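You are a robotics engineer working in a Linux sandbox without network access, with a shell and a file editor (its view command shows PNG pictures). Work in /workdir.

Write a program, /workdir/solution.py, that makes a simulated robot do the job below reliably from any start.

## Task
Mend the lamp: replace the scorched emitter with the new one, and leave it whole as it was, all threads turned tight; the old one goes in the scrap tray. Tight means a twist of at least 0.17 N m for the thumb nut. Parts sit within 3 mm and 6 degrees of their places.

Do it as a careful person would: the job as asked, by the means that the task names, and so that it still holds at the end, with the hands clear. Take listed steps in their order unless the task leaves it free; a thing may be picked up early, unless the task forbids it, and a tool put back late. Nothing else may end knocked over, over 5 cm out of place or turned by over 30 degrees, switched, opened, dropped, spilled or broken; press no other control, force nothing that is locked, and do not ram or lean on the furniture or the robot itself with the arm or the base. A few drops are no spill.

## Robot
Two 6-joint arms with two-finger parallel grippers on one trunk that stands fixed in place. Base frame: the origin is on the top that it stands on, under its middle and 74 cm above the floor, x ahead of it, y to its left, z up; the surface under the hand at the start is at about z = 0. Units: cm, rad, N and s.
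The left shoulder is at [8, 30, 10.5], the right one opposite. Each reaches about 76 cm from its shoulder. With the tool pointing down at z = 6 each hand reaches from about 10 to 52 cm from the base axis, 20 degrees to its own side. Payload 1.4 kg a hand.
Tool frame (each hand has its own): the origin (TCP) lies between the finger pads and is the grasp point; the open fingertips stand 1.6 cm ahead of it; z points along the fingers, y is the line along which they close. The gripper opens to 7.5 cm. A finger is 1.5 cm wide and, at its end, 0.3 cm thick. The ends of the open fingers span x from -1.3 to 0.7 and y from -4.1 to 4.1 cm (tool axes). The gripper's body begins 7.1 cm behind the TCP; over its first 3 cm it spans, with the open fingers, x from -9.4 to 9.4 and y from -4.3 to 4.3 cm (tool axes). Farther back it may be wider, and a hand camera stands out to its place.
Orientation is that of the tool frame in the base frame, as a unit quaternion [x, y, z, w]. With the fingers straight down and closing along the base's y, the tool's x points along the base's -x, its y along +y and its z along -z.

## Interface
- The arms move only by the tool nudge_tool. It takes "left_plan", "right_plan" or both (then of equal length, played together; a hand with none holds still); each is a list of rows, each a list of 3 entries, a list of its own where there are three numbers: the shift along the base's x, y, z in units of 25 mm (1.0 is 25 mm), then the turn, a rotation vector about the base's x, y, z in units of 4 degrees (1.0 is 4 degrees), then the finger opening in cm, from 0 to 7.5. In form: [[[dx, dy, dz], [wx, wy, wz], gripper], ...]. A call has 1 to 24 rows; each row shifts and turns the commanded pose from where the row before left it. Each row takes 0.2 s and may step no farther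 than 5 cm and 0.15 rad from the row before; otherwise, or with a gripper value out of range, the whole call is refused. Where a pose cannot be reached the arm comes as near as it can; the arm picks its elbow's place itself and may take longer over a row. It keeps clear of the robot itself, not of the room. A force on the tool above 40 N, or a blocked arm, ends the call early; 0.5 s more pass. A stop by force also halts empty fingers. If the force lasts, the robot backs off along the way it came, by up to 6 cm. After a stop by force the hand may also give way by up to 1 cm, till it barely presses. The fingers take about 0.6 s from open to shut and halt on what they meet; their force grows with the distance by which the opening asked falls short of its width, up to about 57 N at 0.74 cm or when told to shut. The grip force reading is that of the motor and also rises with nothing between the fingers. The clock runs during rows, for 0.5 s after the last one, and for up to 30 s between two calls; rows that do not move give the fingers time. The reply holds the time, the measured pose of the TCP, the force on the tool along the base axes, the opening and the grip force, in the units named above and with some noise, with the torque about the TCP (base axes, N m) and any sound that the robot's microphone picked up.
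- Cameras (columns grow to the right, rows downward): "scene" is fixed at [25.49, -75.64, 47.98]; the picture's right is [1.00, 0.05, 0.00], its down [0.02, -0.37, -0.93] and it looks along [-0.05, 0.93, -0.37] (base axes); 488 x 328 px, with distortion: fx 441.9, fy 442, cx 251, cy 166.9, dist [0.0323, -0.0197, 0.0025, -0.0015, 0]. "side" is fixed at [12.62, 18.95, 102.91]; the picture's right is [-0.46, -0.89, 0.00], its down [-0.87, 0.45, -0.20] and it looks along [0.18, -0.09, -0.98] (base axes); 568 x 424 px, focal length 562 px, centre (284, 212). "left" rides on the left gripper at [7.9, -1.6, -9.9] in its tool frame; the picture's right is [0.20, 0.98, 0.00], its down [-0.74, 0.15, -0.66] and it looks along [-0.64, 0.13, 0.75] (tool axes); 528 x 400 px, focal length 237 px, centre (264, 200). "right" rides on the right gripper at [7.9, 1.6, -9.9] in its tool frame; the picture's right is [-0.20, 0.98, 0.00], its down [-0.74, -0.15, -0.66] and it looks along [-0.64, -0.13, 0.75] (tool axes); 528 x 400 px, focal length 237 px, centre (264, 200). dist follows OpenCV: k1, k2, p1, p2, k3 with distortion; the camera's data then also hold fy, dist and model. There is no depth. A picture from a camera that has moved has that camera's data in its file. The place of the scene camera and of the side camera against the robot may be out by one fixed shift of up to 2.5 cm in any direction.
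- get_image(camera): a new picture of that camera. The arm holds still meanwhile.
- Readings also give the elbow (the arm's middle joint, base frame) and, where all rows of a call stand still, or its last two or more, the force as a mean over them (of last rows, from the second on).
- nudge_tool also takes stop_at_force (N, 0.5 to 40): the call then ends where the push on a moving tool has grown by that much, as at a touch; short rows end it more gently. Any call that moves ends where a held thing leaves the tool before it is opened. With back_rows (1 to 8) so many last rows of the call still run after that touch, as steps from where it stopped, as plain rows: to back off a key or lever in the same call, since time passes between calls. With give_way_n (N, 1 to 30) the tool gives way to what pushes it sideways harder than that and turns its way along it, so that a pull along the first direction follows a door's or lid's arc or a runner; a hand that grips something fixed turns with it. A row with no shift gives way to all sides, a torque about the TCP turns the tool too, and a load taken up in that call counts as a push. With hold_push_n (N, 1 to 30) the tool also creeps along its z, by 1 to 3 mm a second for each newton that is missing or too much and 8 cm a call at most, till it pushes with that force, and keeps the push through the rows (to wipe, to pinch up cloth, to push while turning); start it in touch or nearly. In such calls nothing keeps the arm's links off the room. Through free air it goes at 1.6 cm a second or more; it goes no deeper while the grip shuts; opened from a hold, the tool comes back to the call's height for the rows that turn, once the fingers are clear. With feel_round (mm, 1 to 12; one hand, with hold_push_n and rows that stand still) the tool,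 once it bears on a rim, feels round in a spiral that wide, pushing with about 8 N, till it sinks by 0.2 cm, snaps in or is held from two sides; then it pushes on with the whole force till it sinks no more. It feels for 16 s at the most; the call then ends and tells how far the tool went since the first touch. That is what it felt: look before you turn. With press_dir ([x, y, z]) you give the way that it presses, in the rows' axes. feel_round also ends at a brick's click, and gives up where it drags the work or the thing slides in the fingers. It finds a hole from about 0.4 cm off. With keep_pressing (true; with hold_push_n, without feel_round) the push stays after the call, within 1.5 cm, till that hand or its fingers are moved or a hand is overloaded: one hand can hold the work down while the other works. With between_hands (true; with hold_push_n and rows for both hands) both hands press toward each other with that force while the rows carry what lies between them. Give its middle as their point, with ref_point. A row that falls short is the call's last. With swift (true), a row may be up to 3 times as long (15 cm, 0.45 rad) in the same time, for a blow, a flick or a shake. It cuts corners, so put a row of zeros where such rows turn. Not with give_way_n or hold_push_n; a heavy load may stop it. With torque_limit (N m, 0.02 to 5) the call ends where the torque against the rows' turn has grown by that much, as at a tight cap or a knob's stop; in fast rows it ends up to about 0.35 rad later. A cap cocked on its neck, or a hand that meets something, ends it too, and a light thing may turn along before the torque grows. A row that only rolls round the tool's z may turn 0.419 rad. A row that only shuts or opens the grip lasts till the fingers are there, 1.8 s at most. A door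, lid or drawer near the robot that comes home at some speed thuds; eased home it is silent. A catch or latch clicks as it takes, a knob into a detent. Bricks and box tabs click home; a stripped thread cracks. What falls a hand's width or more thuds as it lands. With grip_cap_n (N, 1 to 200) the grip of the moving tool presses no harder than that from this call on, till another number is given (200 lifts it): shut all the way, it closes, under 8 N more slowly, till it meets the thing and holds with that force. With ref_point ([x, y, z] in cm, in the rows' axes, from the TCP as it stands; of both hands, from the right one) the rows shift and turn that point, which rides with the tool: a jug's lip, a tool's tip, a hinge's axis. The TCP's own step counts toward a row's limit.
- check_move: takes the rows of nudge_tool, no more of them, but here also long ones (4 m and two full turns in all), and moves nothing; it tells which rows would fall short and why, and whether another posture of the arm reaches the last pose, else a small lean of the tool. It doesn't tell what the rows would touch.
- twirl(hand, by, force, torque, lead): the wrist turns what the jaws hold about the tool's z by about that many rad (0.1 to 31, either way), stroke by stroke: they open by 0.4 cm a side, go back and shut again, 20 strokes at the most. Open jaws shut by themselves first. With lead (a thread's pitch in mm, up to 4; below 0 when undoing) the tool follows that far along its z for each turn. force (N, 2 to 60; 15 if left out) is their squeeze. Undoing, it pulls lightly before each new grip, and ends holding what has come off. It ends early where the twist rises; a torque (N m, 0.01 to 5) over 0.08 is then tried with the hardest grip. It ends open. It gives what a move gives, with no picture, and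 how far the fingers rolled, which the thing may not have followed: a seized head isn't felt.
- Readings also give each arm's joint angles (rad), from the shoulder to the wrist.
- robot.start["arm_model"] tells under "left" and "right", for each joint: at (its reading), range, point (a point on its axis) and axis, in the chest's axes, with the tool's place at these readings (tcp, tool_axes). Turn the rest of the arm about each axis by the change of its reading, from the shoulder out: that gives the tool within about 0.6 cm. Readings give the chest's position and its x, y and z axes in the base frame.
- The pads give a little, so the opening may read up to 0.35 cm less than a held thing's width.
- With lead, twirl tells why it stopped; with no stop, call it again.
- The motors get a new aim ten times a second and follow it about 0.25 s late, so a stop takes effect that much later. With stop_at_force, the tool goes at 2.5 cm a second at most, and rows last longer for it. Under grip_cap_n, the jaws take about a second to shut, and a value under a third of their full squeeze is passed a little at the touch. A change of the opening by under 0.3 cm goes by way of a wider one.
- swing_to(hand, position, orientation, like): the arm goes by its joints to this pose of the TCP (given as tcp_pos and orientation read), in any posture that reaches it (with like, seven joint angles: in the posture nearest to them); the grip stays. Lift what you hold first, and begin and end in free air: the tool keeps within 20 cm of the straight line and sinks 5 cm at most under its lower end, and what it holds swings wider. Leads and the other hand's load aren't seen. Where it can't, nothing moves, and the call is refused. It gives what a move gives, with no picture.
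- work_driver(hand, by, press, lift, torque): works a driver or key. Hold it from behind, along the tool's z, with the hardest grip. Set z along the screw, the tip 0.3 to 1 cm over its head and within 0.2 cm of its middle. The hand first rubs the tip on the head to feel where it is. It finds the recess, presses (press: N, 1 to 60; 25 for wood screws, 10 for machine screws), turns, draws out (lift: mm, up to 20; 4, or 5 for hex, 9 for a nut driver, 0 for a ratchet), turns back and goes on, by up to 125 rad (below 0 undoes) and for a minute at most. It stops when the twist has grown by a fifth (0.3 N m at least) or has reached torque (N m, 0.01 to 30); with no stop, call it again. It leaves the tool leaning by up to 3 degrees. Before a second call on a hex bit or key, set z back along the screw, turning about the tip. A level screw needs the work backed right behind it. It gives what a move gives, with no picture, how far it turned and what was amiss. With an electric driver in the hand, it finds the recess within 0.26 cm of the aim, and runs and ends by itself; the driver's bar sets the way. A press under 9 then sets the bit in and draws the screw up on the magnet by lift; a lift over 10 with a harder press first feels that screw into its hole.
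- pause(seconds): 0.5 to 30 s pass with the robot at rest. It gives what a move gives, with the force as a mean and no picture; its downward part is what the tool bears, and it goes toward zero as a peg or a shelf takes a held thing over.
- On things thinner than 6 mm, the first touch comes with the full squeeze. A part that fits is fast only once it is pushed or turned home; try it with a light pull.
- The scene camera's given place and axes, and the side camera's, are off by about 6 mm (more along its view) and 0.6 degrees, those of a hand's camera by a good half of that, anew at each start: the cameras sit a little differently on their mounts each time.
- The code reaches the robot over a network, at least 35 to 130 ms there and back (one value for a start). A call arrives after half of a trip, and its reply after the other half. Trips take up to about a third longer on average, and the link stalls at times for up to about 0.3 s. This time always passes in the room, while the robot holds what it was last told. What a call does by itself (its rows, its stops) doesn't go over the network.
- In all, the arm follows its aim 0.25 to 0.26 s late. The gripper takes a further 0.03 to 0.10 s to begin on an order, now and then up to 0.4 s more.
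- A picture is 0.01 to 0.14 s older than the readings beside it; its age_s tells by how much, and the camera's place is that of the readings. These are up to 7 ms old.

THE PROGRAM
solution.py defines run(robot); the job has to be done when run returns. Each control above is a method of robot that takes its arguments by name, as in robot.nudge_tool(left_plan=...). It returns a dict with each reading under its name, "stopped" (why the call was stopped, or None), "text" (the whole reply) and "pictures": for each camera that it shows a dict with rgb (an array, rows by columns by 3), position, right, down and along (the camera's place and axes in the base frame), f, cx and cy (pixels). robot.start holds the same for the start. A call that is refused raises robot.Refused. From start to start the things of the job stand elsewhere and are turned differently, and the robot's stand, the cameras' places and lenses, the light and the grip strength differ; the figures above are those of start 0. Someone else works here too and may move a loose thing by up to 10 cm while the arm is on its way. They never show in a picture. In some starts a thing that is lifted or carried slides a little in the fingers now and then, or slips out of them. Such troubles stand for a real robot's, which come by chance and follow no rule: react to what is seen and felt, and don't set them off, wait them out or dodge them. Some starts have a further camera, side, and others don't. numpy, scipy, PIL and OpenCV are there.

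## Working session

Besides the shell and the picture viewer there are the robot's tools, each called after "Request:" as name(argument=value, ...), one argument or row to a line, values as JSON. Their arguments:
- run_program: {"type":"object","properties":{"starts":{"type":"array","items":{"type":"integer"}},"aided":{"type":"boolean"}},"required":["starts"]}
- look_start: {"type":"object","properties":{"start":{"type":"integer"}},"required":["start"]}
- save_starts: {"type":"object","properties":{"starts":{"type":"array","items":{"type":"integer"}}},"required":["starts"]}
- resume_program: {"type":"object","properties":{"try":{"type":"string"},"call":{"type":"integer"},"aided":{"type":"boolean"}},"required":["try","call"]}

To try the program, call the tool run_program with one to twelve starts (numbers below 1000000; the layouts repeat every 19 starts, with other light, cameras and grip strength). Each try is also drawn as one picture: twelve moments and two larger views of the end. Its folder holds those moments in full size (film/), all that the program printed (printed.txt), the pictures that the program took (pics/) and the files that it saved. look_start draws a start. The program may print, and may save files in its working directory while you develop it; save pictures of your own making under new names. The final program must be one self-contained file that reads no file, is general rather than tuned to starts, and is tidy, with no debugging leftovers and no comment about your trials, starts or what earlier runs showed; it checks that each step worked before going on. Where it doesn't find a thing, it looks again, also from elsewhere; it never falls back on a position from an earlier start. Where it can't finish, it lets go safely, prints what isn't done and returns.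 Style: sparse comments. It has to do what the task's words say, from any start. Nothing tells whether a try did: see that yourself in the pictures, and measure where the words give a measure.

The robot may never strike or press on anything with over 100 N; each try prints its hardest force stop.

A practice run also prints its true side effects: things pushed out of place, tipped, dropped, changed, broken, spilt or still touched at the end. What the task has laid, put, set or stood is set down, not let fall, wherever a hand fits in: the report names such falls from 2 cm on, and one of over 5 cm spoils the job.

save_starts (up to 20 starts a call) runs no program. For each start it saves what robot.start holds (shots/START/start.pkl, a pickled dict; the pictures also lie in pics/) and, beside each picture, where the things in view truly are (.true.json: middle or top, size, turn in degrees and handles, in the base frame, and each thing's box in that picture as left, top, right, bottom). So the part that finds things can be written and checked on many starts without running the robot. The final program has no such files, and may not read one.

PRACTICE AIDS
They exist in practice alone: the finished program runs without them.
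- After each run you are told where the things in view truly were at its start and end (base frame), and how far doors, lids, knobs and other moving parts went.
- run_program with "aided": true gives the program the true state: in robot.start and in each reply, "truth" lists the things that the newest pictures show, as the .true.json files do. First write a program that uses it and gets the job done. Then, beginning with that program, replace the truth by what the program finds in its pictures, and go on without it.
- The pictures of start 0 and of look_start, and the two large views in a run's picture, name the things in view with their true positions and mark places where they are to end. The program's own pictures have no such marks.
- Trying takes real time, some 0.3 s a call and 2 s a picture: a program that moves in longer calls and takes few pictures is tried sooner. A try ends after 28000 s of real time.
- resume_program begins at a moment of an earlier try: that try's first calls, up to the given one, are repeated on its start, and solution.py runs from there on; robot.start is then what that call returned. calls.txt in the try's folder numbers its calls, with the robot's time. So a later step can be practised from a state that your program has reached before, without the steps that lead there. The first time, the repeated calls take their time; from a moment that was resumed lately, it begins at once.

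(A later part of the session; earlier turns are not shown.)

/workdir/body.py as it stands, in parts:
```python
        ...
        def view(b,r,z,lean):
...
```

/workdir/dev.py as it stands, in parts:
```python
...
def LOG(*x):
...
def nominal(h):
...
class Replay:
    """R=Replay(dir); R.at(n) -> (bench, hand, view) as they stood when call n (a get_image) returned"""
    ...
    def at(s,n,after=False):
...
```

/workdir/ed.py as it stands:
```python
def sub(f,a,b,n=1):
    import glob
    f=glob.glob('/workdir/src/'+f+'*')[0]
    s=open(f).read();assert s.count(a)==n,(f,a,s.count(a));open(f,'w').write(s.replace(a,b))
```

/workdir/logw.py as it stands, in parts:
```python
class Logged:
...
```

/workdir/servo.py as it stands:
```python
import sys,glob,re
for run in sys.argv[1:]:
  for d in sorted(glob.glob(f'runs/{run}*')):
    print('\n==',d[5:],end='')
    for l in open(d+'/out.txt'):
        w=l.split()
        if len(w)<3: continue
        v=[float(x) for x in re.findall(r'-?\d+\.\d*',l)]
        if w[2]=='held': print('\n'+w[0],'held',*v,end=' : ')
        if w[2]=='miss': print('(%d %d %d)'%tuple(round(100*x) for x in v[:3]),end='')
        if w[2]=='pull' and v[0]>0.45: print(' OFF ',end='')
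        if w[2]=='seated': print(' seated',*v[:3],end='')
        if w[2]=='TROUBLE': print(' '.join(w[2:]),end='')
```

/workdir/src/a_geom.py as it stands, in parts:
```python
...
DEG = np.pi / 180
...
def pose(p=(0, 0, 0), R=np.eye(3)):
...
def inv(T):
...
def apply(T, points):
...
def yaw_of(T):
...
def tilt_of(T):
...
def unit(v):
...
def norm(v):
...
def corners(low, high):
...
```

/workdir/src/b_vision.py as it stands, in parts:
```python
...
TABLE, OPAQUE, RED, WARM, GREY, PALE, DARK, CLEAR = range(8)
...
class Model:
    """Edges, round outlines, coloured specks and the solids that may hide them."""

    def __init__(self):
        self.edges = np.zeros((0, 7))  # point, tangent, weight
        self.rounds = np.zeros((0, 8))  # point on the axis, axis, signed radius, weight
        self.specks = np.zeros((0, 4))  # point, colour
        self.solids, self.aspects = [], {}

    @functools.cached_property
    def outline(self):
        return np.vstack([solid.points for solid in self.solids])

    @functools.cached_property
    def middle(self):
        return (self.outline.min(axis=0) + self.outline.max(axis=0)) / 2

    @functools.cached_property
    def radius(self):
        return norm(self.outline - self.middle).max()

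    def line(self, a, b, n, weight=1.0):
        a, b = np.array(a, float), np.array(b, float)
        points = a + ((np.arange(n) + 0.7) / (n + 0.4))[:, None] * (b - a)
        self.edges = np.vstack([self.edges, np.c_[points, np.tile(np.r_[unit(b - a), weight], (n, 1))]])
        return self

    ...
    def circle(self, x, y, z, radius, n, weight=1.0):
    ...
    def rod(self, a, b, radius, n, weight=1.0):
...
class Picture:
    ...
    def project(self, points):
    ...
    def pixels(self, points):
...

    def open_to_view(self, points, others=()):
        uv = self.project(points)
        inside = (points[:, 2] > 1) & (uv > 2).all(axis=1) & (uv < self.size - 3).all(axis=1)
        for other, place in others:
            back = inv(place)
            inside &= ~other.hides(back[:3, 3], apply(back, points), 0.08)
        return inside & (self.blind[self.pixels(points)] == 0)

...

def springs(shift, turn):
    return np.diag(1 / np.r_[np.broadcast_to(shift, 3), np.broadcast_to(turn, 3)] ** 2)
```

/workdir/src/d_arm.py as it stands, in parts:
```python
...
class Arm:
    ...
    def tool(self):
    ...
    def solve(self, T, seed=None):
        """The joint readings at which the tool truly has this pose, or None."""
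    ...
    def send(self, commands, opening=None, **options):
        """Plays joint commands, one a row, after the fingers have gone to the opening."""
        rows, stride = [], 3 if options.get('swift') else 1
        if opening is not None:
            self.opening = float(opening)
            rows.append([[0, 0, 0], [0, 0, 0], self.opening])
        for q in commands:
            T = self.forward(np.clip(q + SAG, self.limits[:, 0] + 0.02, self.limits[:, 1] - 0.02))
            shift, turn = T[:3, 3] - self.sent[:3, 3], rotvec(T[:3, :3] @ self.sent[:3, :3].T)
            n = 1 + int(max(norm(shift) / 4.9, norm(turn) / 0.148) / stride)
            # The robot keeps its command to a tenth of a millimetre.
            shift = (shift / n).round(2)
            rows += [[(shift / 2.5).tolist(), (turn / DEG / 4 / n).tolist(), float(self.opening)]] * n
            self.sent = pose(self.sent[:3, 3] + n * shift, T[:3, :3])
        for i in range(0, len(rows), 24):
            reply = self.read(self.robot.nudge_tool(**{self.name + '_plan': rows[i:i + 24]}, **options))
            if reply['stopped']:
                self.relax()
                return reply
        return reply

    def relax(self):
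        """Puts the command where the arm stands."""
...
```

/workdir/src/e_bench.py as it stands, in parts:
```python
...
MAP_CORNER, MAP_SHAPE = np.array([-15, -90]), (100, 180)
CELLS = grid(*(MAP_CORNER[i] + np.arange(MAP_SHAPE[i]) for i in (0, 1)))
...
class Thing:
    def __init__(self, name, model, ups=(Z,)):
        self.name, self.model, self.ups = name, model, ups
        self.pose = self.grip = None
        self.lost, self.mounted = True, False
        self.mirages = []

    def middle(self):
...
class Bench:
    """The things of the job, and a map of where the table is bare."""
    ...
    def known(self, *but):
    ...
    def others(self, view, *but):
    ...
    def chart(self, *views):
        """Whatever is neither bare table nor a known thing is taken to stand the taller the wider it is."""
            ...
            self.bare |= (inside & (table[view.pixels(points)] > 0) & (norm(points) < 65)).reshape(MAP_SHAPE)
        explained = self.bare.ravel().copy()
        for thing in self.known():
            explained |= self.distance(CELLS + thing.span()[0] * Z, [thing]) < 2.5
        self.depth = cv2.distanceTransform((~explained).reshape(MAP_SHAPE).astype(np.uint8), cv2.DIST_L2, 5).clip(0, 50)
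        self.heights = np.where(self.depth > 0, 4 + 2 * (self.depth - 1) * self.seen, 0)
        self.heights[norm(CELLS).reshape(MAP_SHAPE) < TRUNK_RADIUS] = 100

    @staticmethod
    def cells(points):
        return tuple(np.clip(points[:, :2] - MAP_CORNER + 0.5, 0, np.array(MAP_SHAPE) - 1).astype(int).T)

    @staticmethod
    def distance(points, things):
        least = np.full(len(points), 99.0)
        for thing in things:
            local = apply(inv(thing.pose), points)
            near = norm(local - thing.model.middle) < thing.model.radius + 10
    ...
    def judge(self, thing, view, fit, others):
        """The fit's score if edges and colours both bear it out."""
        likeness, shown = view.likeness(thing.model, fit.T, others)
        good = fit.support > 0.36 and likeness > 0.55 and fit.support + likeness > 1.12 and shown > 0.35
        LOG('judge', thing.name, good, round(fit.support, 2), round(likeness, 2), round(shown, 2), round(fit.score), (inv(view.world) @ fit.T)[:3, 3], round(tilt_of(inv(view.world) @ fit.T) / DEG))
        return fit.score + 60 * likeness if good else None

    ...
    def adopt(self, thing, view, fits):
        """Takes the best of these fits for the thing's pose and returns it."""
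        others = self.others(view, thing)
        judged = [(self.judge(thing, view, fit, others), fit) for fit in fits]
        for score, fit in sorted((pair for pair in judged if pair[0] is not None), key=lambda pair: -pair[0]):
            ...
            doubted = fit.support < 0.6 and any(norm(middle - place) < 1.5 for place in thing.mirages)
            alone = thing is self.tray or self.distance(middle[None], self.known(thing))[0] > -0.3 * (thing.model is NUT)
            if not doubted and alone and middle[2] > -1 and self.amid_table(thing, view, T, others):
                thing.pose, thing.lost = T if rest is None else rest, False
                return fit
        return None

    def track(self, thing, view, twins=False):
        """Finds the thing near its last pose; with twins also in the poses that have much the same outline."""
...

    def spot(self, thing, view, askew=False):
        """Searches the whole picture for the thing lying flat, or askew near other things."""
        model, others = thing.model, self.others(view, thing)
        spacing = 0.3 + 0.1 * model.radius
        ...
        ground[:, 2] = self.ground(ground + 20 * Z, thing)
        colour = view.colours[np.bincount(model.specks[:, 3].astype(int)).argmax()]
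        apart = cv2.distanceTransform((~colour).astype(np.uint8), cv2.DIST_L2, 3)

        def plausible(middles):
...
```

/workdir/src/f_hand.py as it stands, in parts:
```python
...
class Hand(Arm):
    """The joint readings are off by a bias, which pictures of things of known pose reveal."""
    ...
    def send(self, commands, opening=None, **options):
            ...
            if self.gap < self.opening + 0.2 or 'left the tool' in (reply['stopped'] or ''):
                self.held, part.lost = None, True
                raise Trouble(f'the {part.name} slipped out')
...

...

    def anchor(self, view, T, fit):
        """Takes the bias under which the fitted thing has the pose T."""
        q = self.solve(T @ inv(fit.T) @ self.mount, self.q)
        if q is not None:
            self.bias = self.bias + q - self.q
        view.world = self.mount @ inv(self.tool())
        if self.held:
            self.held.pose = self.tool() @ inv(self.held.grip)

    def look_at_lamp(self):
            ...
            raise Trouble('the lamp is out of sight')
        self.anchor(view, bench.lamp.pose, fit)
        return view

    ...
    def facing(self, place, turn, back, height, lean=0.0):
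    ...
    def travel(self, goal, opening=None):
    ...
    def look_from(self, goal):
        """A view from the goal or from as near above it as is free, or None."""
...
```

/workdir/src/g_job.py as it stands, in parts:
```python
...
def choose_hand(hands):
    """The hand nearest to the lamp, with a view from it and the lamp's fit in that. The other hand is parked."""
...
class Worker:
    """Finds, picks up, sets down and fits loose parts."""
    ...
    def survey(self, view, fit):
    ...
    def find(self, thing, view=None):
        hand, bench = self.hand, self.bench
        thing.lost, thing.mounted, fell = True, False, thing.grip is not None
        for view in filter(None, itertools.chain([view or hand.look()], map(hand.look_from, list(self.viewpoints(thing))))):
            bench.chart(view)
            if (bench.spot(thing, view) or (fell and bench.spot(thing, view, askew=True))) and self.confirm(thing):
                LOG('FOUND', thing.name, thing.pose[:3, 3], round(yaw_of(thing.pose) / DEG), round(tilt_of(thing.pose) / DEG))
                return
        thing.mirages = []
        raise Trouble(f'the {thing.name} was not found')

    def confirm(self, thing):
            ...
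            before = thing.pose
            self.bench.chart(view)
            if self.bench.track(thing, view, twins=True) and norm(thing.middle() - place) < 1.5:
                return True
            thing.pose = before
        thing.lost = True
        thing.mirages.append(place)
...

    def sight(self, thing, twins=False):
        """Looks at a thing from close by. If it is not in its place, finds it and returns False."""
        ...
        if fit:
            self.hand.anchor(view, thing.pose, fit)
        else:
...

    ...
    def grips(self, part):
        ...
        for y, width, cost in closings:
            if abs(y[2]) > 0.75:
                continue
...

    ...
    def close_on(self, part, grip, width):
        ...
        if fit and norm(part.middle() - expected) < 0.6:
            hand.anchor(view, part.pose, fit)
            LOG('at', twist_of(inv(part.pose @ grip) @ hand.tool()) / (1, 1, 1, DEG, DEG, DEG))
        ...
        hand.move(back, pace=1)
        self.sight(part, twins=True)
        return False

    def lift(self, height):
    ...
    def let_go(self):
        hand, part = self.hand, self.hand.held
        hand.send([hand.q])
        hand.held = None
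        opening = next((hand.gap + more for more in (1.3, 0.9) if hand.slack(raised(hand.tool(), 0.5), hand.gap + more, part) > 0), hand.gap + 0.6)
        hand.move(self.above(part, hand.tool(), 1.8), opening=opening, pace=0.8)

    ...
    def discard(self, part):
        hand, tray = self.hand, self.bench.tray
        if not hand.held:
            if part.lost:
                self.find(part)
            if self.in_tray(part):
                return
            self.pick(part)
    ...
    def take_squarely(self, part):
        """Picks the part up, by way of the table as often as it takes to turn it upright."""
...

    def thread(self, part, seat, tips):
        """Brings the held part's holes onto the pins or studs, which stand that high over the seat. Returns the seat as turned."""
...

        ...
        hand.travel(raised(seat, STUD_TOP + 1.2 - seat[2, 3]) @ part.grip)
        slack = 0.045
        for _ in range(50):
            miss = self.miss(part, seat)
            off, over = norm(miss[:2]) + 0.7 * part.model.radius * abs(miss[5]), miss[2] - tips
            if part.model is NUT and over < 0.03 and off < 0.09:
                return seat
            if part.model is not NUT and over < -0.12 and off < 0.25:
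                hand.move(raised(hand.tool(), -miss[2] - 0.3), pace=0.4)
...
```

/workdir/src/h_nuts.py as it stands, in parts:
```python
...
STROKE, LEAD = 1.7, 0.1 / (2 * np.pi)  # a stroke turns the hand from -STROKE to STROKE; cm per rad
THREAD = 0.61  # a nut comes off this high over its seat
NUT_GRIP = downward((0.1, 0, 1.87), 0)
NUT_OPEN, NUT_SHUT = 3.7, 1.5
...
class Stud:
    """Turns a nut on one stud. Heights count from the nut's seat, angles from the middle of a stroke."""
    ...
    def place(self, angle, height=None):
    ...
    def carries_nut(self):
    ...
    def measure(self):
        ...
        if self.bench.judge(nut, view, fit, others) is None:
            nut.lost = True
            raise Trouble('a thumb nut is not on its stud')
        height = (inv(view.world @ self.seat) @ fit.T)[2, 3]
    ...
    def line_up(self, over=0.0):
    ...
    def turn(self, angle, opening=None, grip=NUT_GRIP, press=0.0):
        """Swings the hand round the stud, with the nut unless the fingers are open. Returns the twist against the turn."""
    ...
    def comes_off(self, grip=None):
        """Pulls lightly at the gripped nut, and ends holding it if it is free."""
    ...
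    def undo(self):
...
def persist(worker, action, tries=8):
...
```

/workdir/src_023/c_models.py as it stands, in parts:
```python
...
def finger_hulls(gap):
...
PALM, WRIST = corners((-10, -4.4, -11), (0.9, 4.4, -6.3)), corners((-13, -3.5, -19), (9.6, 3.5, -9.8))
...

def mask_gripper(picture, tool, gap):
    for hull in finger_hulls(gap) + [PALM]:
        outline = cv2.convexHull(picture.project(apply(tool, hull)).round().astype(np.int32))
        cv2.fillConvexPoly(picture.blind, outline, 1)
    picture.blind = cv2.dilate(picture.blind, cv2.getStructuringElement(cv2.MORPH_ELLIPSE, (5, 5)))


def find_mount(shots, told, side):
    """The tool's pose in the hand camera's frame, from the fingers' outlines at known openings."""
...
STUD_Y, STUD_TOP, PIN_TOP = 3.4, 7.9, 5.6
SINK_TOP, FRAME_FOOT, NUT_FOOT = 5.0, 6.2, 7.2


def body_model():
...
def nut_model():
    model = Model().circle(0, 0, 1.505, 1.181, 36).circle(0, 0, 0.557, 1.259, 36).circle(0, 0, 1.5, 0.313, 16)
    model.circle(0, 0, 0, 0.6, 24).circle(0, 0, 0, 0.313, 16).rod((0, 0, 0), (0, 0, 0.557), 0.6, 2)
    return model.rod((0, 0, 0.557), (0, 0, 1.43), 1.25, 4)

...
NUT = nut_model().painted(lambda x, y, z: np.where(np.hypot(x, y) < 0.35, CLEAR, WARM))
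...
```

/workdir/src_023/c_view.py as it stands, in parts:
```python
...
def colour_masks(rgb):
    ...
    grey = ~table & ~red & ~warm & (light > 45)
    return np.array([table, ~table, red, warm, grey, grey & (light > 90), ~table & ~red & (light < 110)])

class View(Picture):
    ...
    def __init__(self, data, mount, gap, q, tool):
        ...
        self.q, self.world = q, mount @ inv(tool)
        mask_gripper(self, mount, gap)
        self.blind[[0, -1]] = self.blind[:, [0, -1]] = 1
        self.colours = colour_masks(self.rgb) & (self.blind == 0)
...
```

View /workdir/pics/o.png

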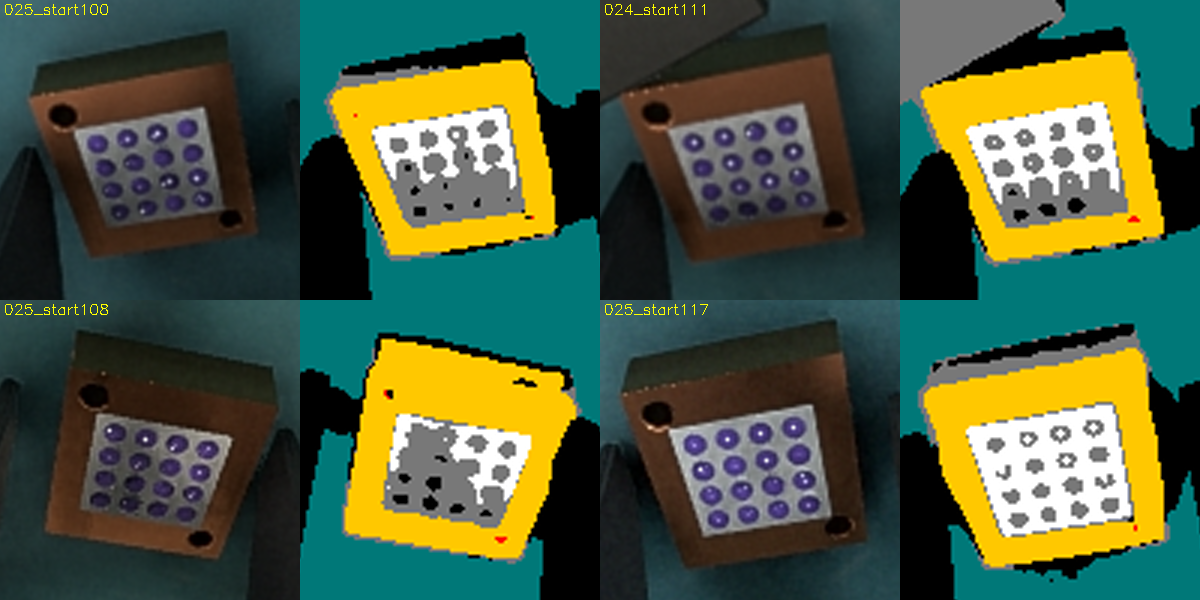

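```bash
cd /workdir && cp -r src src_025 && cat build.sh && python3 - <<'E'
from ed import sub
sub('c_models',"circle(0, 0, 1.505, 1.181, 36).circle(0, 0, 0.557, 1.259, 36)","circle(0, 0, 1.507, 1.168, 36).circle(0, 0, 0.48, 1.237, 36)")
sub('c_models',".rod((0, 0, 0), (0, 0, 0.557), 0.6, 2)",".rod((0, 0, 0), (0, 0, 0.49), 0.6, 2)")
sub('c_models',"model.rod((0, 0, 0.557), (0, 0, 1.43), 1.25, 4)","model.rod((0, 0, 0.49), (0, 0, 1.45), 1.23, 4)")
sub('c_view',"grey & (light > 90)","grey & (light > 60)")
sub('e_bench',"likeness > 0.55 and","likeness > 0.45 and")
sub('e_bench','''    def spot(self, thing, view, askew=False):
        """Searches the whole picture for the thing lying flat, or askew near other things."""
''','''    def sift(self, thing, view):
        """Wipes the colours of the other known things, and of all that is too wide to be a part, such as the leaflet."""
        points = apply(view.world, CELLS)
        wide = view.open_to_view(points, self.others(view, thing)) & (view.colours[GREY] | view.colours[WARM])[view.pixels(points)]
        wide = wide.reshape(MAP_SHAPE).astype(np.uint8)
        for operation, size in ((cv2.MORPH_CLOSE, 3), (cv2.MORPH_OPEN, 9), (cv2.MORPH_DILATE, 5)):
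            wide = cv2.morphologyEx(wide, operation, cv2.getStructuringElement(cv2.MORPH_ELLIPSE, (size, size)))
        camera = inv(view.world)
        rays = view.rays(np.indices(view.size).T).reshape(-1, 3) @ camera[:3, :3].T
        wide = wide[self.cells(camera[:3, 3] - rays * camera[2, 3] / np.minimum(rays[:, 2:], -0.01))]
        view.colours[OPAQUE:] &= wide.reshape(view.blind.shape) == 0
        for model, T in self.others(view, thing):
            outline = cv2.convexHull(view.project(apply(T, model.outline)).round().astype(np.int32))
            view.colours[model.colour] &= cv2.dilate(cv2.fillConvexPoly(0 * view.blind, outline, 1), np.ones((5, 5), np.uint8)) == 0

    def spot(self, thing, view, askew=False):
        """Searches the whole picture for the thing lying flat, or askew near other things."""
        self.sift(thing, view)
''')
sub('e_bench','''        colour = view.colours[np.bincount(model.specks[:, 3].astype(int)).argmax()]
        apart = cv2.distanceTransform((~colour).astype(np.uint8), cv2.DIST_L2, 3)
''','''        apart = cv2.distanceTransform((~view.colours[model.colour]).astype(np.uint8), cv2.DIST_L2, 3)
''')
sub('b_vision','''    def line(self, a, b, n, weight=1.0):''','''    @functools.cached_property
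    def colour(self):
        return np.bincount(self.specks[:, 3].astype(int)).argmax()

    def line(self, a, b, n, weight=1.0):''')
sub('g_job','''            self.bench.chart(view)
            if self.bench.track(thing, view, twins=True) and norm(thing.middle() - place) < 1.5:
''','''            self.bench.chart(view)
            self.bench.sift(thing, view)
            fit = self.bench.track(thing, view, twins=True)
            if fit and fit.support > 0.48 and norm(thing.middle() - place) < 1.5:
''')
sub('g_job',"if abs(y[2]) > 0.75:","if abs(y[2]) > 0.75 or width > 6:")
sub('d_arm',"self.opening = float(opening)","self.opening = float(np.clip(opening, 0, 7.5))")
sub('h_nuts','''    if not hand.held:
        hand.travel(hand.facing(bench.tray.middle(), 0, 3, 12), 7.5)
        worker.sight(bench.tray)
        worker.sight(bench.old)
''','''    views = (hand.look_from(hand.facing(bench.tray.middle(), 0, back, 12, lean)) for back, lean in ((3, 0), (6, 0.2), (10, 0.4)))
    if not hand.held and next(filter(None, views), None):
        worker.sight(bench.tray)
        worker.sight(bench.old)
''')
sub('g_job','''        slack = 0.045
        for _ in range(50):''','''        slack, pressed = 0.045, False
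        for _ in range(50):''')
sub('g_job','''            if part.model is NUT and over < 0.03 and off < 0.09:
                return seat
''','''            if part.model is NUT and pressed and self.caught(part, seat):
                return seat
            pressed = False
''')
sub('g_job','''                slack = 0.045
            elif''','''                slack, pressed = 0.045, True
            elif''')
sub('g_job','''    def thread(self, part, seat, tips):''','''    def caught(self, nut, seat):
        """Whether the stud's tip has caught the held nut. If so, the tip tells its distance better than the picture does."""
        hand = self.hand
        miss, ray = (seat - nut.pose)[:3, 3], unit((nut.pose - hand.tool() @ inv(hand.mount))[:3, 3])
        LOG('caught', miss - (miss @ ray) * ray, round(miss @ ray, 2), round(tilt_of(nut.pose) / DEG, 1))
        if norm(np.cross(miss, ray)) > 0.13 or norm(miss) > 0.35:
            return False
        nut.grip = inv(pose((miss @ ray) * ray) @ nut.pose) @ hand.tool()
        hand.anchor(pose(miss) @ nut.pose @ nut.grip)
        return True

    def thread(self, part, seat, tips):''')
sub('f_hand','''    def anchor(self, view, T, fit):
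        """Takes the bias under which the fitted thing has the pose T."""
        q = self.solve(T @ inv(fit.T) @ self.mount, self.q)
        if q is not None:
            self.bias = self.bias + q - self.q
        view.world = self.mount @ inv(self.tool())
''','''    def anchor(self, T):
        """Takes the bias under which the tool has the pose T."""
        q = self.solve(T, self.q)
        if q is not None:
            self.bias = self.bias + q - self.q
''')
sub('f_hand','''        self.anchor(view, bench.lamp.pose, fit)
''','''        self.anchor(bench.lamp.pose @ inv(fit.T) @ self.mount)
        view.world = self.mount @ inv(self.tool())
''')
sub('g_job',"self.hand.anchor(view, thing.pose, fit)","self.hand.anchor(thing.pose @ inv(fit.T) @ self.hand.mount)")
sub('g_job',"hand.anchor(view, part.pose, fit)","hand.anchor(part.pose @ inv(fit.T) @ hand.mount)")
E
cat > y20.py <<'E'
from dev import *
import time
for run,idx,ns in (('025_start100',2,(205,208,210,212)),('025_start116',6,None)):
    R=Replay(run)
    for n in ns or [n for n in R.shots if 285<n<348]:
        b,h,v=R.at(n);t=b.things[idx];t.lost=True;b.chart(v);t0=time.time()
        f=b.spot(t,v);g=f or b.spot(t,v,True)
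        print(run,n,'flat' if f else 'askew' if g else None,g and (round(g.support,2),t.middle().round(1),round(tilt_of(t.pose)/DEG)),round(time.time()-t0,1))
E
python3 y20.py
```

```text
#!/bin/bash
# build.sh body.py : sources + logger + test body
cd /workdir; cat src/*.py logw.py $1 > solution.py
025_start100 205 flat (np.float64(0.89), array([ 33. , -35.2,   0.5]), 0) 1.0
025_start100 208 flat (np.float64(0.77), array([ 33.1, -35.2,   0.5]), 0) 0.8
025_start100 210 flat (np.float64(0.77), array([ 33. , -35.3,   0.5]), 0) 0.9
025_start100 212 askew (np.float64(0.44), array([ 34.6, -32.1,   1.2]), 118) 4.2
025_start116 292 None None 2.1
025_start116 294 askew (np.float64(0.5), array([27.1, -5.8,  5.1]), 128) 2.0
025_start116 296 None None 1.9
025_start116 298 askew (np.float64(0.68), array([26.8, -5.2,  7.3]), 106) 2.1
025_start116 300 None None 2.0
025_start116 302 None None 2.1
025_start116 304 None None 2.4
025_start116 306 flat (np.float64(0.7), array([17.2, -3. ,  0.7]), 0) 1.0
025_start116 309 flat (np.float64(0.75), array([17.3, -2.9,  0.7]), 0) 1.0
025_start116 311 None None 2.3
025_start116 313 askew (np.float64(0.63), array([27.1, -7. ,  6.2]), 111) 2.0
025_start116 315 flat (np.float64(0.75), array([17.3, -2.9,  0.7]), 0) 0.6
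025_start116 318 flat (np.float64(0.75), array([17.2, -2.9,  0.7]), 0) 0.6
025_start116 320 askew (np.float64(0.63), array([27.4, -3.8,  5.5]), 103) 2.5
025_start116 322 askew (np.float64(0.66), array([26.9, -5.1,  7.2]), 106) 2.8
025_start116 324 askew (np.float64(0.65), array([26.6, -5. ,  7.8]), 108) 2.6
025_start116 326 askew (np.float64(0.66), array([26.4, -5. ,  8.2]), 109) 2.5
025_start116 328 flat (np.float64(0.63), array([17.3, -3.2,  0.7]), 0) 0.7
025_start116 331 flat (np.float64(0.72), array([17.3, -3. ,  0.7]), 0) 0.9
025_start116 334 None None 2.8
025_start116 336 askew (np.float64(0.66), array([27. , -4.9,  7.3]), 106) 2.8
025_start116 338 None None 2.5
025_start116 340 flat (np.float64(0.72), array([17.2, -3. ,  0.7]), 0) 0.9
025_start116 343 flat (np.float64(0.75), array([17.3, -2.9,  0.7]), 0) 0.7
025_start116 345 flat (np.float64(0.77), array([17.2, -2.9,  0.7]), 0) 0.7
025_start116 347 flat (np.float64(0.74), array([17.3, -2.9,  0.7]), 0) 0.7
```

```bash
cd /workdir && python3 - <<'E'
from ed import sub
sub('c_models',"SINK_TOP, FRAME_FOOT, NUT_FOOT = 5.0, 6.2, 7.2\n","SINK_TOP, FRAME_FOOT, NUT_FOOT = 5.0, 6.2, 7.2\nLABEL = corners((-2.85, -3.2, 4.0), (-2.8, 3.2, 5.0))\n")
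sub('e_bench','''        for model, T in self.others(view, thing):
            outline = cv2.convexHull(view.project(apply(T, model.outline)).round().astype(np.int32))
            view.colours[model.colour] &= cv2.dilate(cv2.fillConvexPoly(0 * view.blind, outline, 1), np.ones((5, 5), np.uint8)) == 0
''','''        for other in self.known(thing):
            colour, outline = (WARM, LABEL) if other is self.lamp else (other.model.colour, other.model.outline)
            view.colours[colour] &= view.shadow([apply(view.world @ other.pose, outline)], 9) == 0
''')
sub('e_bench','''cv2.getStructuringElement(cv2.MORPH_ELLIPSE, (size, size)))''','''disc(size))''')
sub('c_models','''def mask_gripper(picture, tool, gap):
    for hull in finger_hulls(gap) + [PALM]:
        outline = cv2.convexHull(picture.project(apply(tool, hull)).round().astype(np.int32))
        cv2.fillConvexPoly(picture.blind, outline, 1)
    picture.blind = cv2.dilate(picture.blind, cv2.getStructuringElement(cv2.MORPH_ELLIPSE, (5, 5)))


''','')
sub('c_view',"        mask_gripper(self, mount, gap)\n","        self.blind = self.shadow([apply(mount, hull) for hull in finger_hulls(gap) + [PALM]], 5)\n")
sub('b_vision','''    def open_to_view(self''','''    def shadow(self, hulls, margin):
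        """The pixels that these convex bodies cover."""
        mask = np.zeros(self.rgb.shape[:2], np.uint8)
        for hull in hulls:
            if hull[:, 2].min() > 0:
                cv2.fillConvexPoly(mask, cv2.convexHull(self.project(hull).round().astype(np.int32)), 1)
        return cv2.dilate(mask, disc(margin))

    def open_to_view(self''')
sub('b_vision','''def springs(shift, turn):''','''def disc(size):
    return cv2.getStructuringElement(cv2.MORPH_ELLIPSE, (size, size))


def springs(shift, turn):''')
sub('e_bench','''            alone = thing is self.tray or self.distance(middle[None], self.known(thing))[0] > -0.3 * (thing.model is NUT)
            if not doubted and alone and middle[2] > -1 and self.amid_table(thing, view, T, others):
''','''            if not doubted and self.possible(thing, T if rest is None else rest) and self.amid_table(thing, view, T, others):
''')
sub('e_bench','''    @staticmethod
    def amid_table(''','''    def possible(self, thing, T):
        """Whether the thing neither floats nor sticks in another."""
        skin = apply(T, thing.model.specks[:, :3])
        inside = (self.distance(skin, self.known(thing, self.tray)) < -0.15) | (skin[:, 2] < -1.3)
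        return inside.mean() < 0.15 and min(skin[:, 2].min(), self.distance(skin, self.known(thing)).min()) < 1.3

    @staticmethod
    def amid_table(''')
sub('e_bench',"        self.lost, self.mounted = True, False\n","        self.lost, self.mounted, self.settled = True, False, True\n")
sub('g_job',"        thing.lost, thing.mounted, fell = True, False, thing.grip is not None\n","        thing.lost, thing.mounted = True, False\n")
sub('g_job',"(fell and bench.spot(thing, view, askew=True))","(not thing.settled and bench.spot(thing, view, askew=True))")
sub('g_job','''        thing.mirages = []
        raise''','''        thing.mirages, thing.settled = [], thing is bench.tray
        raise''')
sub('g_job','''        hand.send([hand.q])
        hand.held = None
        opening''','''        hand.send([hand.q])
        hand.held, part.settled = None, False
        opening''')
sub('g_job','''                self.sight(part, twins=True)
                return
            bench.bare''','''                part.settled = self.sight(part, twins=True)
                return
            bench.bare''')
sub('f_hand',"self.held, part.lost = None, True","self.held, part.lost, part.settled = None, True, False")
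sub('h_nuts',"            nut.lost = True\n","            nut.lost, nut.settled = True, False\n")
E
python3 y20.py | grep -v "None\|flat"; python3 - <<'E'
from dev import *
print(apply(nominal('left')@np.eye(4),np.zeros(3)),apply(inv(nominal('left')),PALM)[:,2].min())
E
grep -n "spot(" *.py | grep -v solution | cut -c1-100
```

```text
025_start100 212 askew (np.float64(0.43), array([ 35. , -31.2,   2.1]), 116) 4.4
[  7.9   -1.65 -10.  ] 3.38281103178058
y10.py:11:        b.new.lost=True;b.new.pose=None;b.chart();f=b.spot(b.new,v);print('  ',f and (b.ne
y20.py:7:        f=b.spot(t,v);g=f or b.spot(t,v,True)
```

```bash
cd /workdir && python3 - <<'E'
from ed import sub
sub('e_bench',"= True, False, True\n","= True, False, False\n")
sub('e_bench',"        self.things = [","        self.tray.settled = self.new.settled = True\n        self.things = [")
sub('g_job',"        hand.held, part.settled = None, False\n","        hand.held = None\n")
sub('f_hand',"self.held, part.lost, part.settled = None, True, False","self.held, part.lost = None, True")
sub('h_nuts',"            nut.lost, nut.settled = True, False\n","            nut.lost = True\n")
sub('g_job',"        hand, expected = self.hand, part.middle()\n","        hand, expected, part.settled = self.hand, part.middle(), False\n")
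sub('h_nuts',"grip=NUT_GRIP, press=0.0):","grip=NUT_GRIP, press=0.0, pace=0.25):")
sub('h_nuts',"(0.3 if opening == NUT_OPEN else 0.25)","(0.3 if opening == NUT_OPEN else pace)")
sub('g_job',"height = 0.25 if off","height = 0.3 if off")
sub('g_job',"elif over < 0.4 and off","elif over < 0.45 and off")
E
cat > body_nut.py <<'E'

def _run(robot):
    bench = Bench()
    hand, view, fit = choose_hand([Hand(robot, name, bench) for name in ('right', 'left')])
    worker = Worker(hand)
    worker.survey(view, fit)
    s = Stud(worker, bench.nuts[0])
    LOG('STEP', 'take off the first')
    persist(worker, s.undo)
    V = [(3.4, 0.25, 0.3), (0.6, 0.08, 0.3), (1.5, 0.12, 0.6), (0.25, 0.08, 0.3)]
    def cycle(i):
        by, pace, press = V[i % 4]
        if s.carries_nut():
            s.undo()
        worker.take_squarely(s.nut)
        seat = worker.thread(s.nut, s.place(0, THREAD), STUD_TOP - NUT_FOOT - THREAD)
        s.angle, s.height = yaw_of(inv(s.seat) @ seat), THREAD
        tilt = tilt_of(s.nut.pose)
        hand.held, s.nut.pose = None, seat
        s.turn(max(s.angle - by, -STROKE), grip=s.nut.grip, press=press, pace=pace)
        off = s.comes_off(s.nut.grip)
        LOG('RESULT', by, pace, press, round(tilt / DEG, 1), 'OFF' if off else 'held')
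        if not off:
            for _ in range(3):
                s.turn(max(-STROKE, STROKE - by - 1.0), NUT_OPEN)
                s.line_up()
                s.turn(STROKE, NUT_SHUT)
                if s.comes_off():
                    worker.lift(1.0)
                    break
    for i in range(16):
        LOG('STEP', 'screw on the', i)
        hand.relax()
        persist(worker, lambda: cycle(i))
        if Logged.t > 900: break
E
./build.sh body_nut.py && python3 -c "import solution"
```

```text
(no output)
```

Request:
run_program(
  starts=[108,117,115,112],
)

```text
start 108: the program ran to its end; ended at 640 s after 444 calls; force stops 0; side effects: lamp nut0 is still touched; picture: runs/026_start108/film.png
truly, at the start (base frame, cm): new emitter middle [39.5, 4.0, 0.6], turned 105.0 degrees; window frame middle [33.8, 19.5, 6.7], turned -90.0 degrees; thumb nut middle [33.8, 22.9, 7.9], turned -90.0 degrees; thumb nut middle [33.8, 16.1, 7.9], turned -90.0 degrees; scorched emitter middle [33.8, 19.5, 5.6], turned -90.0 degrees; lamp scrap top [34.8, -9.5, 0.4], turned -90.0 degrees; dosing tip middle [40.8, -35.3, 2.6], turned -90.0 degrees; dosing tip middle [40.8, -39.5, 2.6], turned -90.0 degrees; check valve middle [30.8, -34.5, 1.5], turned -90.0 degrees; leaflet middle [55.8, 28.7, 13.3], turned -89.0 degrees; tip board middle [40.8, -39.5, 0.9], turned -90.0 degrees; check valve middle [31.4, -39.5, 1.5], turned -90.0 degrees; dosing tip middle [40.8, -43.7, 2.6], turned -90.0 degrees; check valve middle [30.8, -44.5, 1.5], turned -90.0 degrees; scrap tray middle [34.8, -9.5, 1.5], turned -90.0 degrees; leaflet middle [62.7, -62.5, 13.3], turned -90.0 degrees
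truly, at the end (base frame, cm): new emitter middle [39.5, 4.0, 0.6], turned 105.0 degrees; window frame middle [33.8, 19.5, 6.7], turned -90.0 degrees; thumb nut middle [34.0, 22.8, 10.9], turned 74.0 degrees; thumb nut middle [33.8, 16.1, 7.9], turned -90.0 degrees; scorched emitter middle [33.8, 19.5, 5.6], turned -90.0 degrees; lamp scrap top [34.8, -9.5, 0.4], turned -90.0 degrees; check valve middle [31.4, -39.5, 1.5], turned -90.0 degrees; check valve middle [30.8, -34.5, 1.5], turned -90.0 degrees; check valve middle [30.8, -44.5, 1.5], turned -90.0 degrees; dosing tip middle [40.8, -39.5, 2.6], turned -90.0 degrees; dosing tip middle [40.8, -35.3, 2.6], turned -90.0 degrees; dosing tip middle [40.8, -43.7, 2.6], turned -90.0 degrees; tip board middle [40.8, -39.5, 0.9], turned -90.0 degrees; leaflet middle [55.8, 28.7, 13.3], turned -89.0 degrees; scrap tray middle [34.8, -9.5, 1.5], turned -90.0 degrees; leaflet middle [62.7, -62.5, 13.3], turned -90.0 degrees

start 117: the program ran to its end; ended at 620 s after 445 calls; force stops 0; side effects: lamp nut0 is still touched; picture: runs/026_start117/film.png
truly, at the start (base frame, cm): new emitter middle [13.8, -13.4, 0.6], turned 50.0 degrees; window frame middle [28.8, -5.5, 6.7], turned -90.0 degrees; thumb nut middle [28.8, -2.1, 7.9], turned -90.0 degrees; thumb nut middle [28.8, -8.9, 7.9], turned -90.0 degrees; scorched emitter middle [28.8, -5.5, 5.6], turned -90.0 degrees; lamp scrap top [36.3, -19.2, 0.4], turned 24.0 degrees; scrap tray middle [36.3, -19.2, 1.5], turned 24.0 degrees; leaflet middle [59.7, -5.3, 13.3], turned -94.0 degrees; dosing tip middle [35.8, -60.3, 2.6], turned -90.0 degrees; check valve middle [25.8, -59.5, 1.5], turned -90.0 degrees; dosing tip middle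 [35.8, -64.5, 2.6], turned -90.0 degrees; tip board middle [35.8, -64.5, 0.9], turned -90.0 degrees; check valve middle [26.4, -64.5, 1.5], turned -90.0 degrees; dosing tip middle [35.8, -68.7, 2.6], turned -90.0 degrees; check valve middle [25.8, -69.5, 1.5], turned -90.0 degrees
truly, at the end (base frame, cm): new emitter middle [13.8, -13.4, 0.6], turned 50.0 degrees; window frame middle [28.8, -5.5, 6.7], turned -91.0 degrees; thumb nut middle [28.6, -2.4, 10.2], turned -172.0 degrees; thumb nut middle [28.8, -8.9, 7.9], turned -90.0 degrees; scorched emitter middle [28.8, -5.5, 5.6], turned -90.0 degrees; scrap tray middle [36.3, -19.2, 1.5], turned 24.0 degrees; leaflet middle [59.7, -5.3, 13.3], turned -94.0 degrees

start 115: the program ran to its end; ended at 636 s after 451 calls; force stops 0; side effects: lamp nut0 is still touched; picture: runs/026_start115/film.png
truly, at the start (base frame, cm): new emitter middle [34.2, -22.4, 0.6], turned 10.0 degrees; window frame middle [33.8, -10.5, 6.7], turned -90.0 degrees; thumb nut middle [33.8, -7.1, 7.9], turned -90.0 degrees; thumb nut middle [33.8, -13.9, 7.9], turned -90.0 degrees; scorched emitter middle [33.8, -10.5, 5.6], turned -90.0 degrees; lamp scrap top [33.6, -35.7, 0.4], turned -64.0 degrees; scrap tray middle [33.6, -35.7, 1.5], turned -64.0 degrees; leaflet middle [55.6, -2.7, 13.3], turned -73.0 degrees; check valve middle [31.4, -69.5, 1.5], turned -90.0 degrees
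truly, at the end (base frame, cm): new emitter middle [34.2, -22.4, 0.6], turned 10.0 degrees; window frame middle [33.8, -10.5, 6.7], turned -91.0 degrees; thumb nut middle [33.9, -7.1, 9.8], turned -4.0 degrees; thumb nut middle [33.8, -13.9, 7.9], turned -90.0 degrees; scorched emitter middle [33.8, -10.5, 5.6], turned -90.0 degrees; lamp scrap top [33.6, -35.7, 0.4], turned -64.0 degrees; leaflet middle [55.6, -2.7, 13.3], turned -73.0 degrees; scrap tray middle [33.6, -35.7, 1.5], turned -64.0 degrees

start 112: the program ran to its end; ended at 631 s after 438 calls; force stops 0; side effects: lamp nut0 is still touched; picture: runs/026_start112/film.png
truly, at the start (base frame, cm): new emitter middle [42.2, 15.2, 0.6], turned -5.0 degrees; window frame middle [33.8, 19.5, 6.7], turned -90.0 degrees; thumb nut middle [33.8, 22.9, 7.9], turned -90.0 degrees; thumb nut middle [33.8, 16.1, 7.9], turned -90.0 degrees; scorched emitter middle [33.8, 19.5, 5.6], turned -90.0 degrees; lamp scrap top [34.8, -9.5, 0.4], turned -90.0 degrees; dosing tip middle [40.8, -35.3, 2.6], turned -90.0 degrees; dosing tip middle [40.8, -39.5, 2.6], turned -90.0 degrees; check valve middle [30.8, -34.5, 1.5], turned -90.0 degrees; tip board middle [40.8, -39.5, 0.9], turned -90.0 degrees; check valve middle [31.4, -39.5, 1.5], turned -90.0 degrees; dosing tip middle [40.8, -43.7, 2.6], turned -90.0 degrees; check valve middle [30.8, -44.5, 1.5], turned -90.0 degrees; leaflet middle [63.5, 27.6, 13.3], turned -96.0 degrees; scrap tray middle [34.8, -9.5, 1.5], turned -90.0 degrees; leaflet middle [62.7, -62.5, 13.3], turned -90.0 degrees
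truly, at the end (base frame, cm): new emitter middle [42.2, 15.2, 0.6], turned -5.0 degrees; window frame middle [33.8, 19.5, 6.7], turned -90.0 degrees; thumb nut middle [33.7, 22.9, 10.6], turned 48.0 degrees; thumb nut middle [33.8, 16.1, 7.9], turned -90.0 degrees; scorched emitter middle [33.8, 19.5, 5.6], turned -90.0 degrees; lamp scrap top [34.8, -9.5, 0.4], turned -90.0 degrees; check valve middle [31.4, -39.5, 1.5], turned -90.0 degrees; check valve middle [30.8, -34.5, 1.5], turned -90.0 degrees; check valve middle [30.8, -44.5, 1.5], turned -90.0 degrees; dosing tip middle [40.8, -39.5, 2.6], turned -90.0 degrees; dosing tip middle [40.8, -35.3, 2.6], turned -90.0 degrees; dosing tip middle [40.8, -43.7, 2.6], turned -90.0 degrees; tip board middle [40.8, -39.5, 0.9], turned -90.0 degrees; leaflet middle [63.5, 27.6, 13.3], turned -96.0 degrees; scrap tray middle [34.8, -9.5, 1.5], turned -90.0 degrees; leaflet middle [62.7, -62.5, 13.3], turned -90.0 degrees
```

```bash
cd /workdir; for d in runs/026*; do echo $d; awk '$3=="RESULT"{printf "%s/%s/%s ",$4,$7,$8} $3=="TROUBLE"{printf "\n%s\n",$0}' $d/out.txt; echo; done; python3 servo.py 026_start108 026_start117 | cut -c1-200; grep -h caught runs/026*/out.txt | cut -d' ' -f4- | tr -s ' ' | tr '\n' ';' | cut -c1-2200
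```

```text
runs/026_start108
3.4/0.3/held 0.6/0.5/held 1.5/0.1/held 0.25/0.3/held 3.4/0.4/held 0.6/0.3/held 1.5/0.6/held 0.25/0.1/held 3.4/0.0/held 0.6/0.5/held 1.5/0.7/held 0.25/0.3/held 3.4/0.2/held 0.6/0.4/held 1.5/0.3/held 0.25/0.4/held 
runs/026_start112
3.4/1.1/held 0.6/0.7/held 1.5/1.2/held 0.25/1.4/held 3.4/1.4/held 0.6/1.2/held 1.5/0.8/held 0.25/1.3/held 3.4/0.9/held 0.6/0.7/held 1.5/1.0/held 0.25/1.2/held 3.4/1.0/held 0.6/1.3/held 1.5/1.2/held 0.25/1.2/held 
runs/026_start115
3.4/1.3/held 0.6/1.2/held 1.5/1.6/held 0.25/1.8/held 3.4/1.6/held 0.6/1.5/held 1.5/1.5/held 0.25/1.7/held 3.4/1.8/held 0.6/1.9/held 1.5/0.7/held 0.25/1.9/held 3.4/1.6/held 0.6/2.1/held 1.5/1.7/held 0.25/1.2/held 
runs/026_start117
3.4/0.4/held 0.6/0.4/held 1.5/0.2/held 0.25/0.3/held 3.4/0.6/held 0.6/0.4/held 1.5/0.8/held 0.25/0.4/held 3.4/0.5/held 0.6/0.6/held 1.5/0.3/held 0.25/0.5/held 3.4/0.5/held 0.6/0.6/held 1.5/0.5/held 0.25/0.6/held 

== 026_start108 OFF 
92 held 0.05 -0.15 0.21 0.4 : (26 -21 144)(9 -2 55)(-9 1 29)(4 -6 25)(2 8 39)(3 -4 38)(3 -1 2) OFF 
125 held 0.16 -0.0 0.21 0.7 : (11 6 140)(8 3 34)(10 2 30)(-2 -4 37)(6 -1 -2) OFF 
146 held -0.01 -0.02 0.31 0.3 : (17 8 126)(2 3 27)(5 0 -1) OFF 
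163 held 0.06 -0.02 0.26 0.9 : (29 13 133)(14 8 58)(-18 -18 55)(19 2 29)(-12 -4 39)(4 -7 36)(7 2 34)(-1 -2 36)(7 1 -3) OFF 
191 held 0.06 -0.02 0.29 0.1 : (6 6 157)(7 -8 29)(-2 3 34)(5 -1 -1) OFF 
215 held 0.15 -0.01 0.37 0.3 : (14 20 126)(10 -3 24)(-21 7 27)(7 8 25)(-5 10 32)(-8 -9 33)(4 1 31)(6 1 -3) OFF 
242 held -0.05 -0.01 0.3 0.8 : (21 20 136)(-7 4 45)(6 4 39)(-5 0 45)(4 2 1) OFF 
263 held 0.04 -0.02 0.34 0.3 : (17 7 140)(-13 4 36)(6 3 30)(2 3 33)(5 0 -1) OFF 
283 held 0.07 -0.01 0.27 0.4 : (12 12 127)(14 -11 17)(-17 -18 53)(0 5 50)(7 1 -3) OFF 
308 held 0.17 -0.0 0.39 0.5 : (9 12 127)(6 -2 33)(7 -3 25)(-1 -2 28)(3 -1 0) OFF 
329 held -0.04 -0.0 0.43 0.6 : (29 3 134)(-6 1 37)(-4 1 35)(4 -1 -2) OFF 
348 held 0.14 -0.01 0.26 0.6 : (23 14 145)(-6 6 33)(1 5 30)(1 5 30)(3 0 1) OFF 
368 held 0.1 -0.01 0.27 0.6 : (9 11 146)(4 -4 22)(-8 -5 32)(0 -4 32)(10 1 -6) OFF 
388 held 0.16 -0.01 0.2 0.4 : (18 11 133)(-7 3 36)(0 2 34)(4 1 -2) OFF 
407 held -0.03 -0.02 0.31 0.4 : (18 18 136)(6 -1 42)(-3 -1 46)(5 1 -1) OFF 
425 held 0.17 -0.0 0.28 0.8 : (23 5 130)(-6 10 31)(8 2 24)(0 2 42)(5 1 -2) OFF 
== 026_start117 OFF 
83 held 0.16 -0.14 0.38 0.7 : (18 0 150)(11 -8 55)(-1 22 30)(6 8 38)(-9 -7 40)(0 -5 38)(4 -4 -3) OFF 
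108 held 0.06 0.0 0.45 1.1 : (5 21 109)(5 -8 57)(5 5 39)(3 -3 40)(9 1 -6) OFF 
129 held 0.03 0.0 0.19 1.0 : (20 12 102)(-17 3 44)(-5 3 42)(2 2 39)(8 1 -4) OFF 
150 held 0.08 0.0 0.24 0.5 : (18 15 104)(-8 5 52)(-2 -5 51)(0 -6 48)(2 -2 47)(10 1 -7) OFF 
173 held -0.13 0.01 0.09 0.6 : (4 19 101)(11 2 60)(-2 0 51)(6 1 -3) OFF 
191 held 0.02 0.0 0.43 1.4 : (13 17 118)(5 -9 67)(3 3 48)(7 1 -4) OFF 
210 held 0.09 0.0 0.32 0.9 : (17 18 111)(1 -1 44)(6 1 -3) OFF 
227 held 0.22 -0.0 0.13 0.8 : (15 19 104)(14 -10 65)(0 2 33)(6 2 -3) OFF 
246 held 0.01 0.01 0.22 0.7 : (12 13 109)(11 -8 55)(-3 8 37)(-2 9 35)(-4 9 38)(-2 -11 38)(-1 -2 38)(7 2 -4) OFF 
273 held 0.14 0.01 0.48 1.0 : (0 15 113)(12 1 50)(-28 14 16)(21 2 17)(-19 14 28)(36 2 30)(3 4 41)(6 -1 -3) OFF 
300 held 0.04 0.02 0.13 0.4 : (12 17 114)(-6 -5 40)(-2 -4 37)(7 0 -4) OFF 
318 held 0.22 0.01 0.27 0.5 : (19 16 110)(8 9 40)(6 -6 39)(2 2 41)(9 1 -6) OFF 
339 held -0.07 -0.0 0.25 0.6 : (19 6 113)(-11 1 44)(4 -1 40)(6 2 -2) OFF 
357 held 0.1 0.0 0.4 0.7 : (15 15 122)(-11 4 59)(9 0 -6)(9 15 42)(5 7 43)(3 5 43)(2 5 45)(6 1 -3) OFF 
385 held 0.06 0.0 0.27 0.8 : (14 16 98)(8 4 50)(-5 4 34)(-6 4 37)(3 -1 32)(7 2 -4) OFF 
408 held 0.09 -0.0 0.32 1.0 : (12 12 109)(1 -2 58)(-8 3 41)(-3 2 41)(10 1 10)(15 12 28)(-2 6 36)(3 4 34)(4 4 32)(6 4 31)(2 -8 30)(-3 -7 33)(0 3 34)(8 0 -4) OFF 
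[ 0.02 -0.02 -0.02] -0.0 0.3;[-0.01 -0.03 -0.02] -0.05 0.5;[-0. -0.03 -0.02] -0.04 0.1;[ 0. -0.03 -0.02] -0.07 0.3;[-0.01 -0.03 -0.02] -0.03 0.4;[ 0.01 -0.03 -0.02] -0.06 0.3;[ 0.02 -0.03 -0.02] -0.01 0.6;[-0. -0.03 -0.02] -0.03 0.1;[-0. -0.03 -0.02] -0.07 0.0;[-0.01 -0.02 -0.01] -0.01 0.5;[-0.01 -0.02 -0.01] -0.04 0.7;[ 0. -0.03 -0.02] -0.02 0.3;[-0. -0.04 -0.03] -0.11 0.2;[ 0. -0.02 -0.02] -0.04 0.4;[ 0.01 -0.03 -0.02] -0.03 0.3;[ 0.01 -0.02 -0.02] -0.04 0.4;[ 0.01 -0.01 -0.01] -0.01 1.1;[-0. -0.01 -0.01] -0.14 0.7;[ 0.02 0. -0. ] -0.14 1.2;[-0. 0. 0.] -0.1 1.4;[0. 0. 0.] -0.01 1.4;[0.01 0. 0. ] -0.1 1.2;[-0. -0.01 -0.01] -0.18 0.8;[0. 0. 0.] -0.11 1.3;[ 0.01 -0. -0. ] -0.14 0.9;[ 0. -0.01 -0.01] -0.17 0.7;[ 0.01 -0. -0. ] -0.12 1.0;[0.01 0. 0. ] -0.13 1.2;[ 0. -0. -0.] -0.09 1.0;[0.01 0.01 0. ] -0.06 1.3;[0.01 0. 0. ] -0.12 1.2;[ 0.01 0. -0. ] -0.13 1.2;[ 0. -0.03 -0.02] -0.12 1.3;[ 0.04 -0.09 -0.07] -0.06 1.2;[ 0. -0.03 -0.01] -0.16 1.6;[ 0. -0.02 -0.01] -0.13 1.8;[ 0.01 -0.02 -0.01] -0.16 1.6;[ 0. -0.03 -0.01] -0.16 1.5;[-0. -0.03 -0.01] -0.16 1.5;[-0.01 -0.04 -0.02] -0.1 1.7;[ 0. -0.03 -0.02] -0.06 1.8;[-0. -0.02 -0.01] -0.14 1.9;[ 0.02 -0.09 -0.06] -0.07 0.7;[ 0. -0.02 -0.01] -0.07 1.9;[-0.01 -0.04 -0.02] -0.07 1.6;[-0. -0.02 -0.01] -0.09 2.1;[-0.01 -0.03 -0.01] -0.16 1.7;[ 0. -0.04 -0.03] -0.14 1.2;[ 0.03 -0.01 -0.02] -0.06 0.4;[ 0.04 0. -0.02] -0.09 0.4;[ 0.04 0. -0.02] -0.07 0.2;[ 0.04 0. -0.02] -0.11 0.3;[ 0.03 0. -0.02] -0.06 0.6;[ 0.04 0. -0.02] -0.07 0.4;[ 0.03 0.01 -0.02] -0.06 0.8;[ 0.04 0.01 -0.02] -0.05 0.4;[ 0.04 0.01 -0.02] -0.07 0.5;[ 0.03 -0.01 -0.02] -0.06 0.6;[ 0.04 -0.01 -0.02] -0.07 0.3;[ 0.04 0.01 -0.02] -0.1 0.5;[ 0.04 0.01 -0.02] -0.05 0.5;[ 0.04 0.01 -0.02] -0.06 0.6;[ 0.04 0.01 -0.02] -0.07 0.5;[ 0.11 -0.04 -0.07] 0.03 0.4;[ 0.04 -0.01 -0.02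] -0.08 0.6;
```

```bash
cd /workdir && python3 - <<'E'
from ed import sub
sub('h_nuts',"grip=NUT_GRIP, press=0.0, pace=0.25):","grip=NUT_GRIP, press=0.0):")
sub('h_nuts',"(0.3 if opening == NUT_OPEN else pace)","(0.3 if opening == NUT_OPEN else 0.25)")
sub('c_models',"circle(0, 0, 1.507, 1.168, 36).circle(0, 0, 0.48, 1.237, 36)","circle(0, 0, 1.507, 1.164, 36).circle(0, 0, 0.486, 1.234, 36)")
E
./build.sh /dev/null && python3 -c "import solution"
```

```text
(no output)
```

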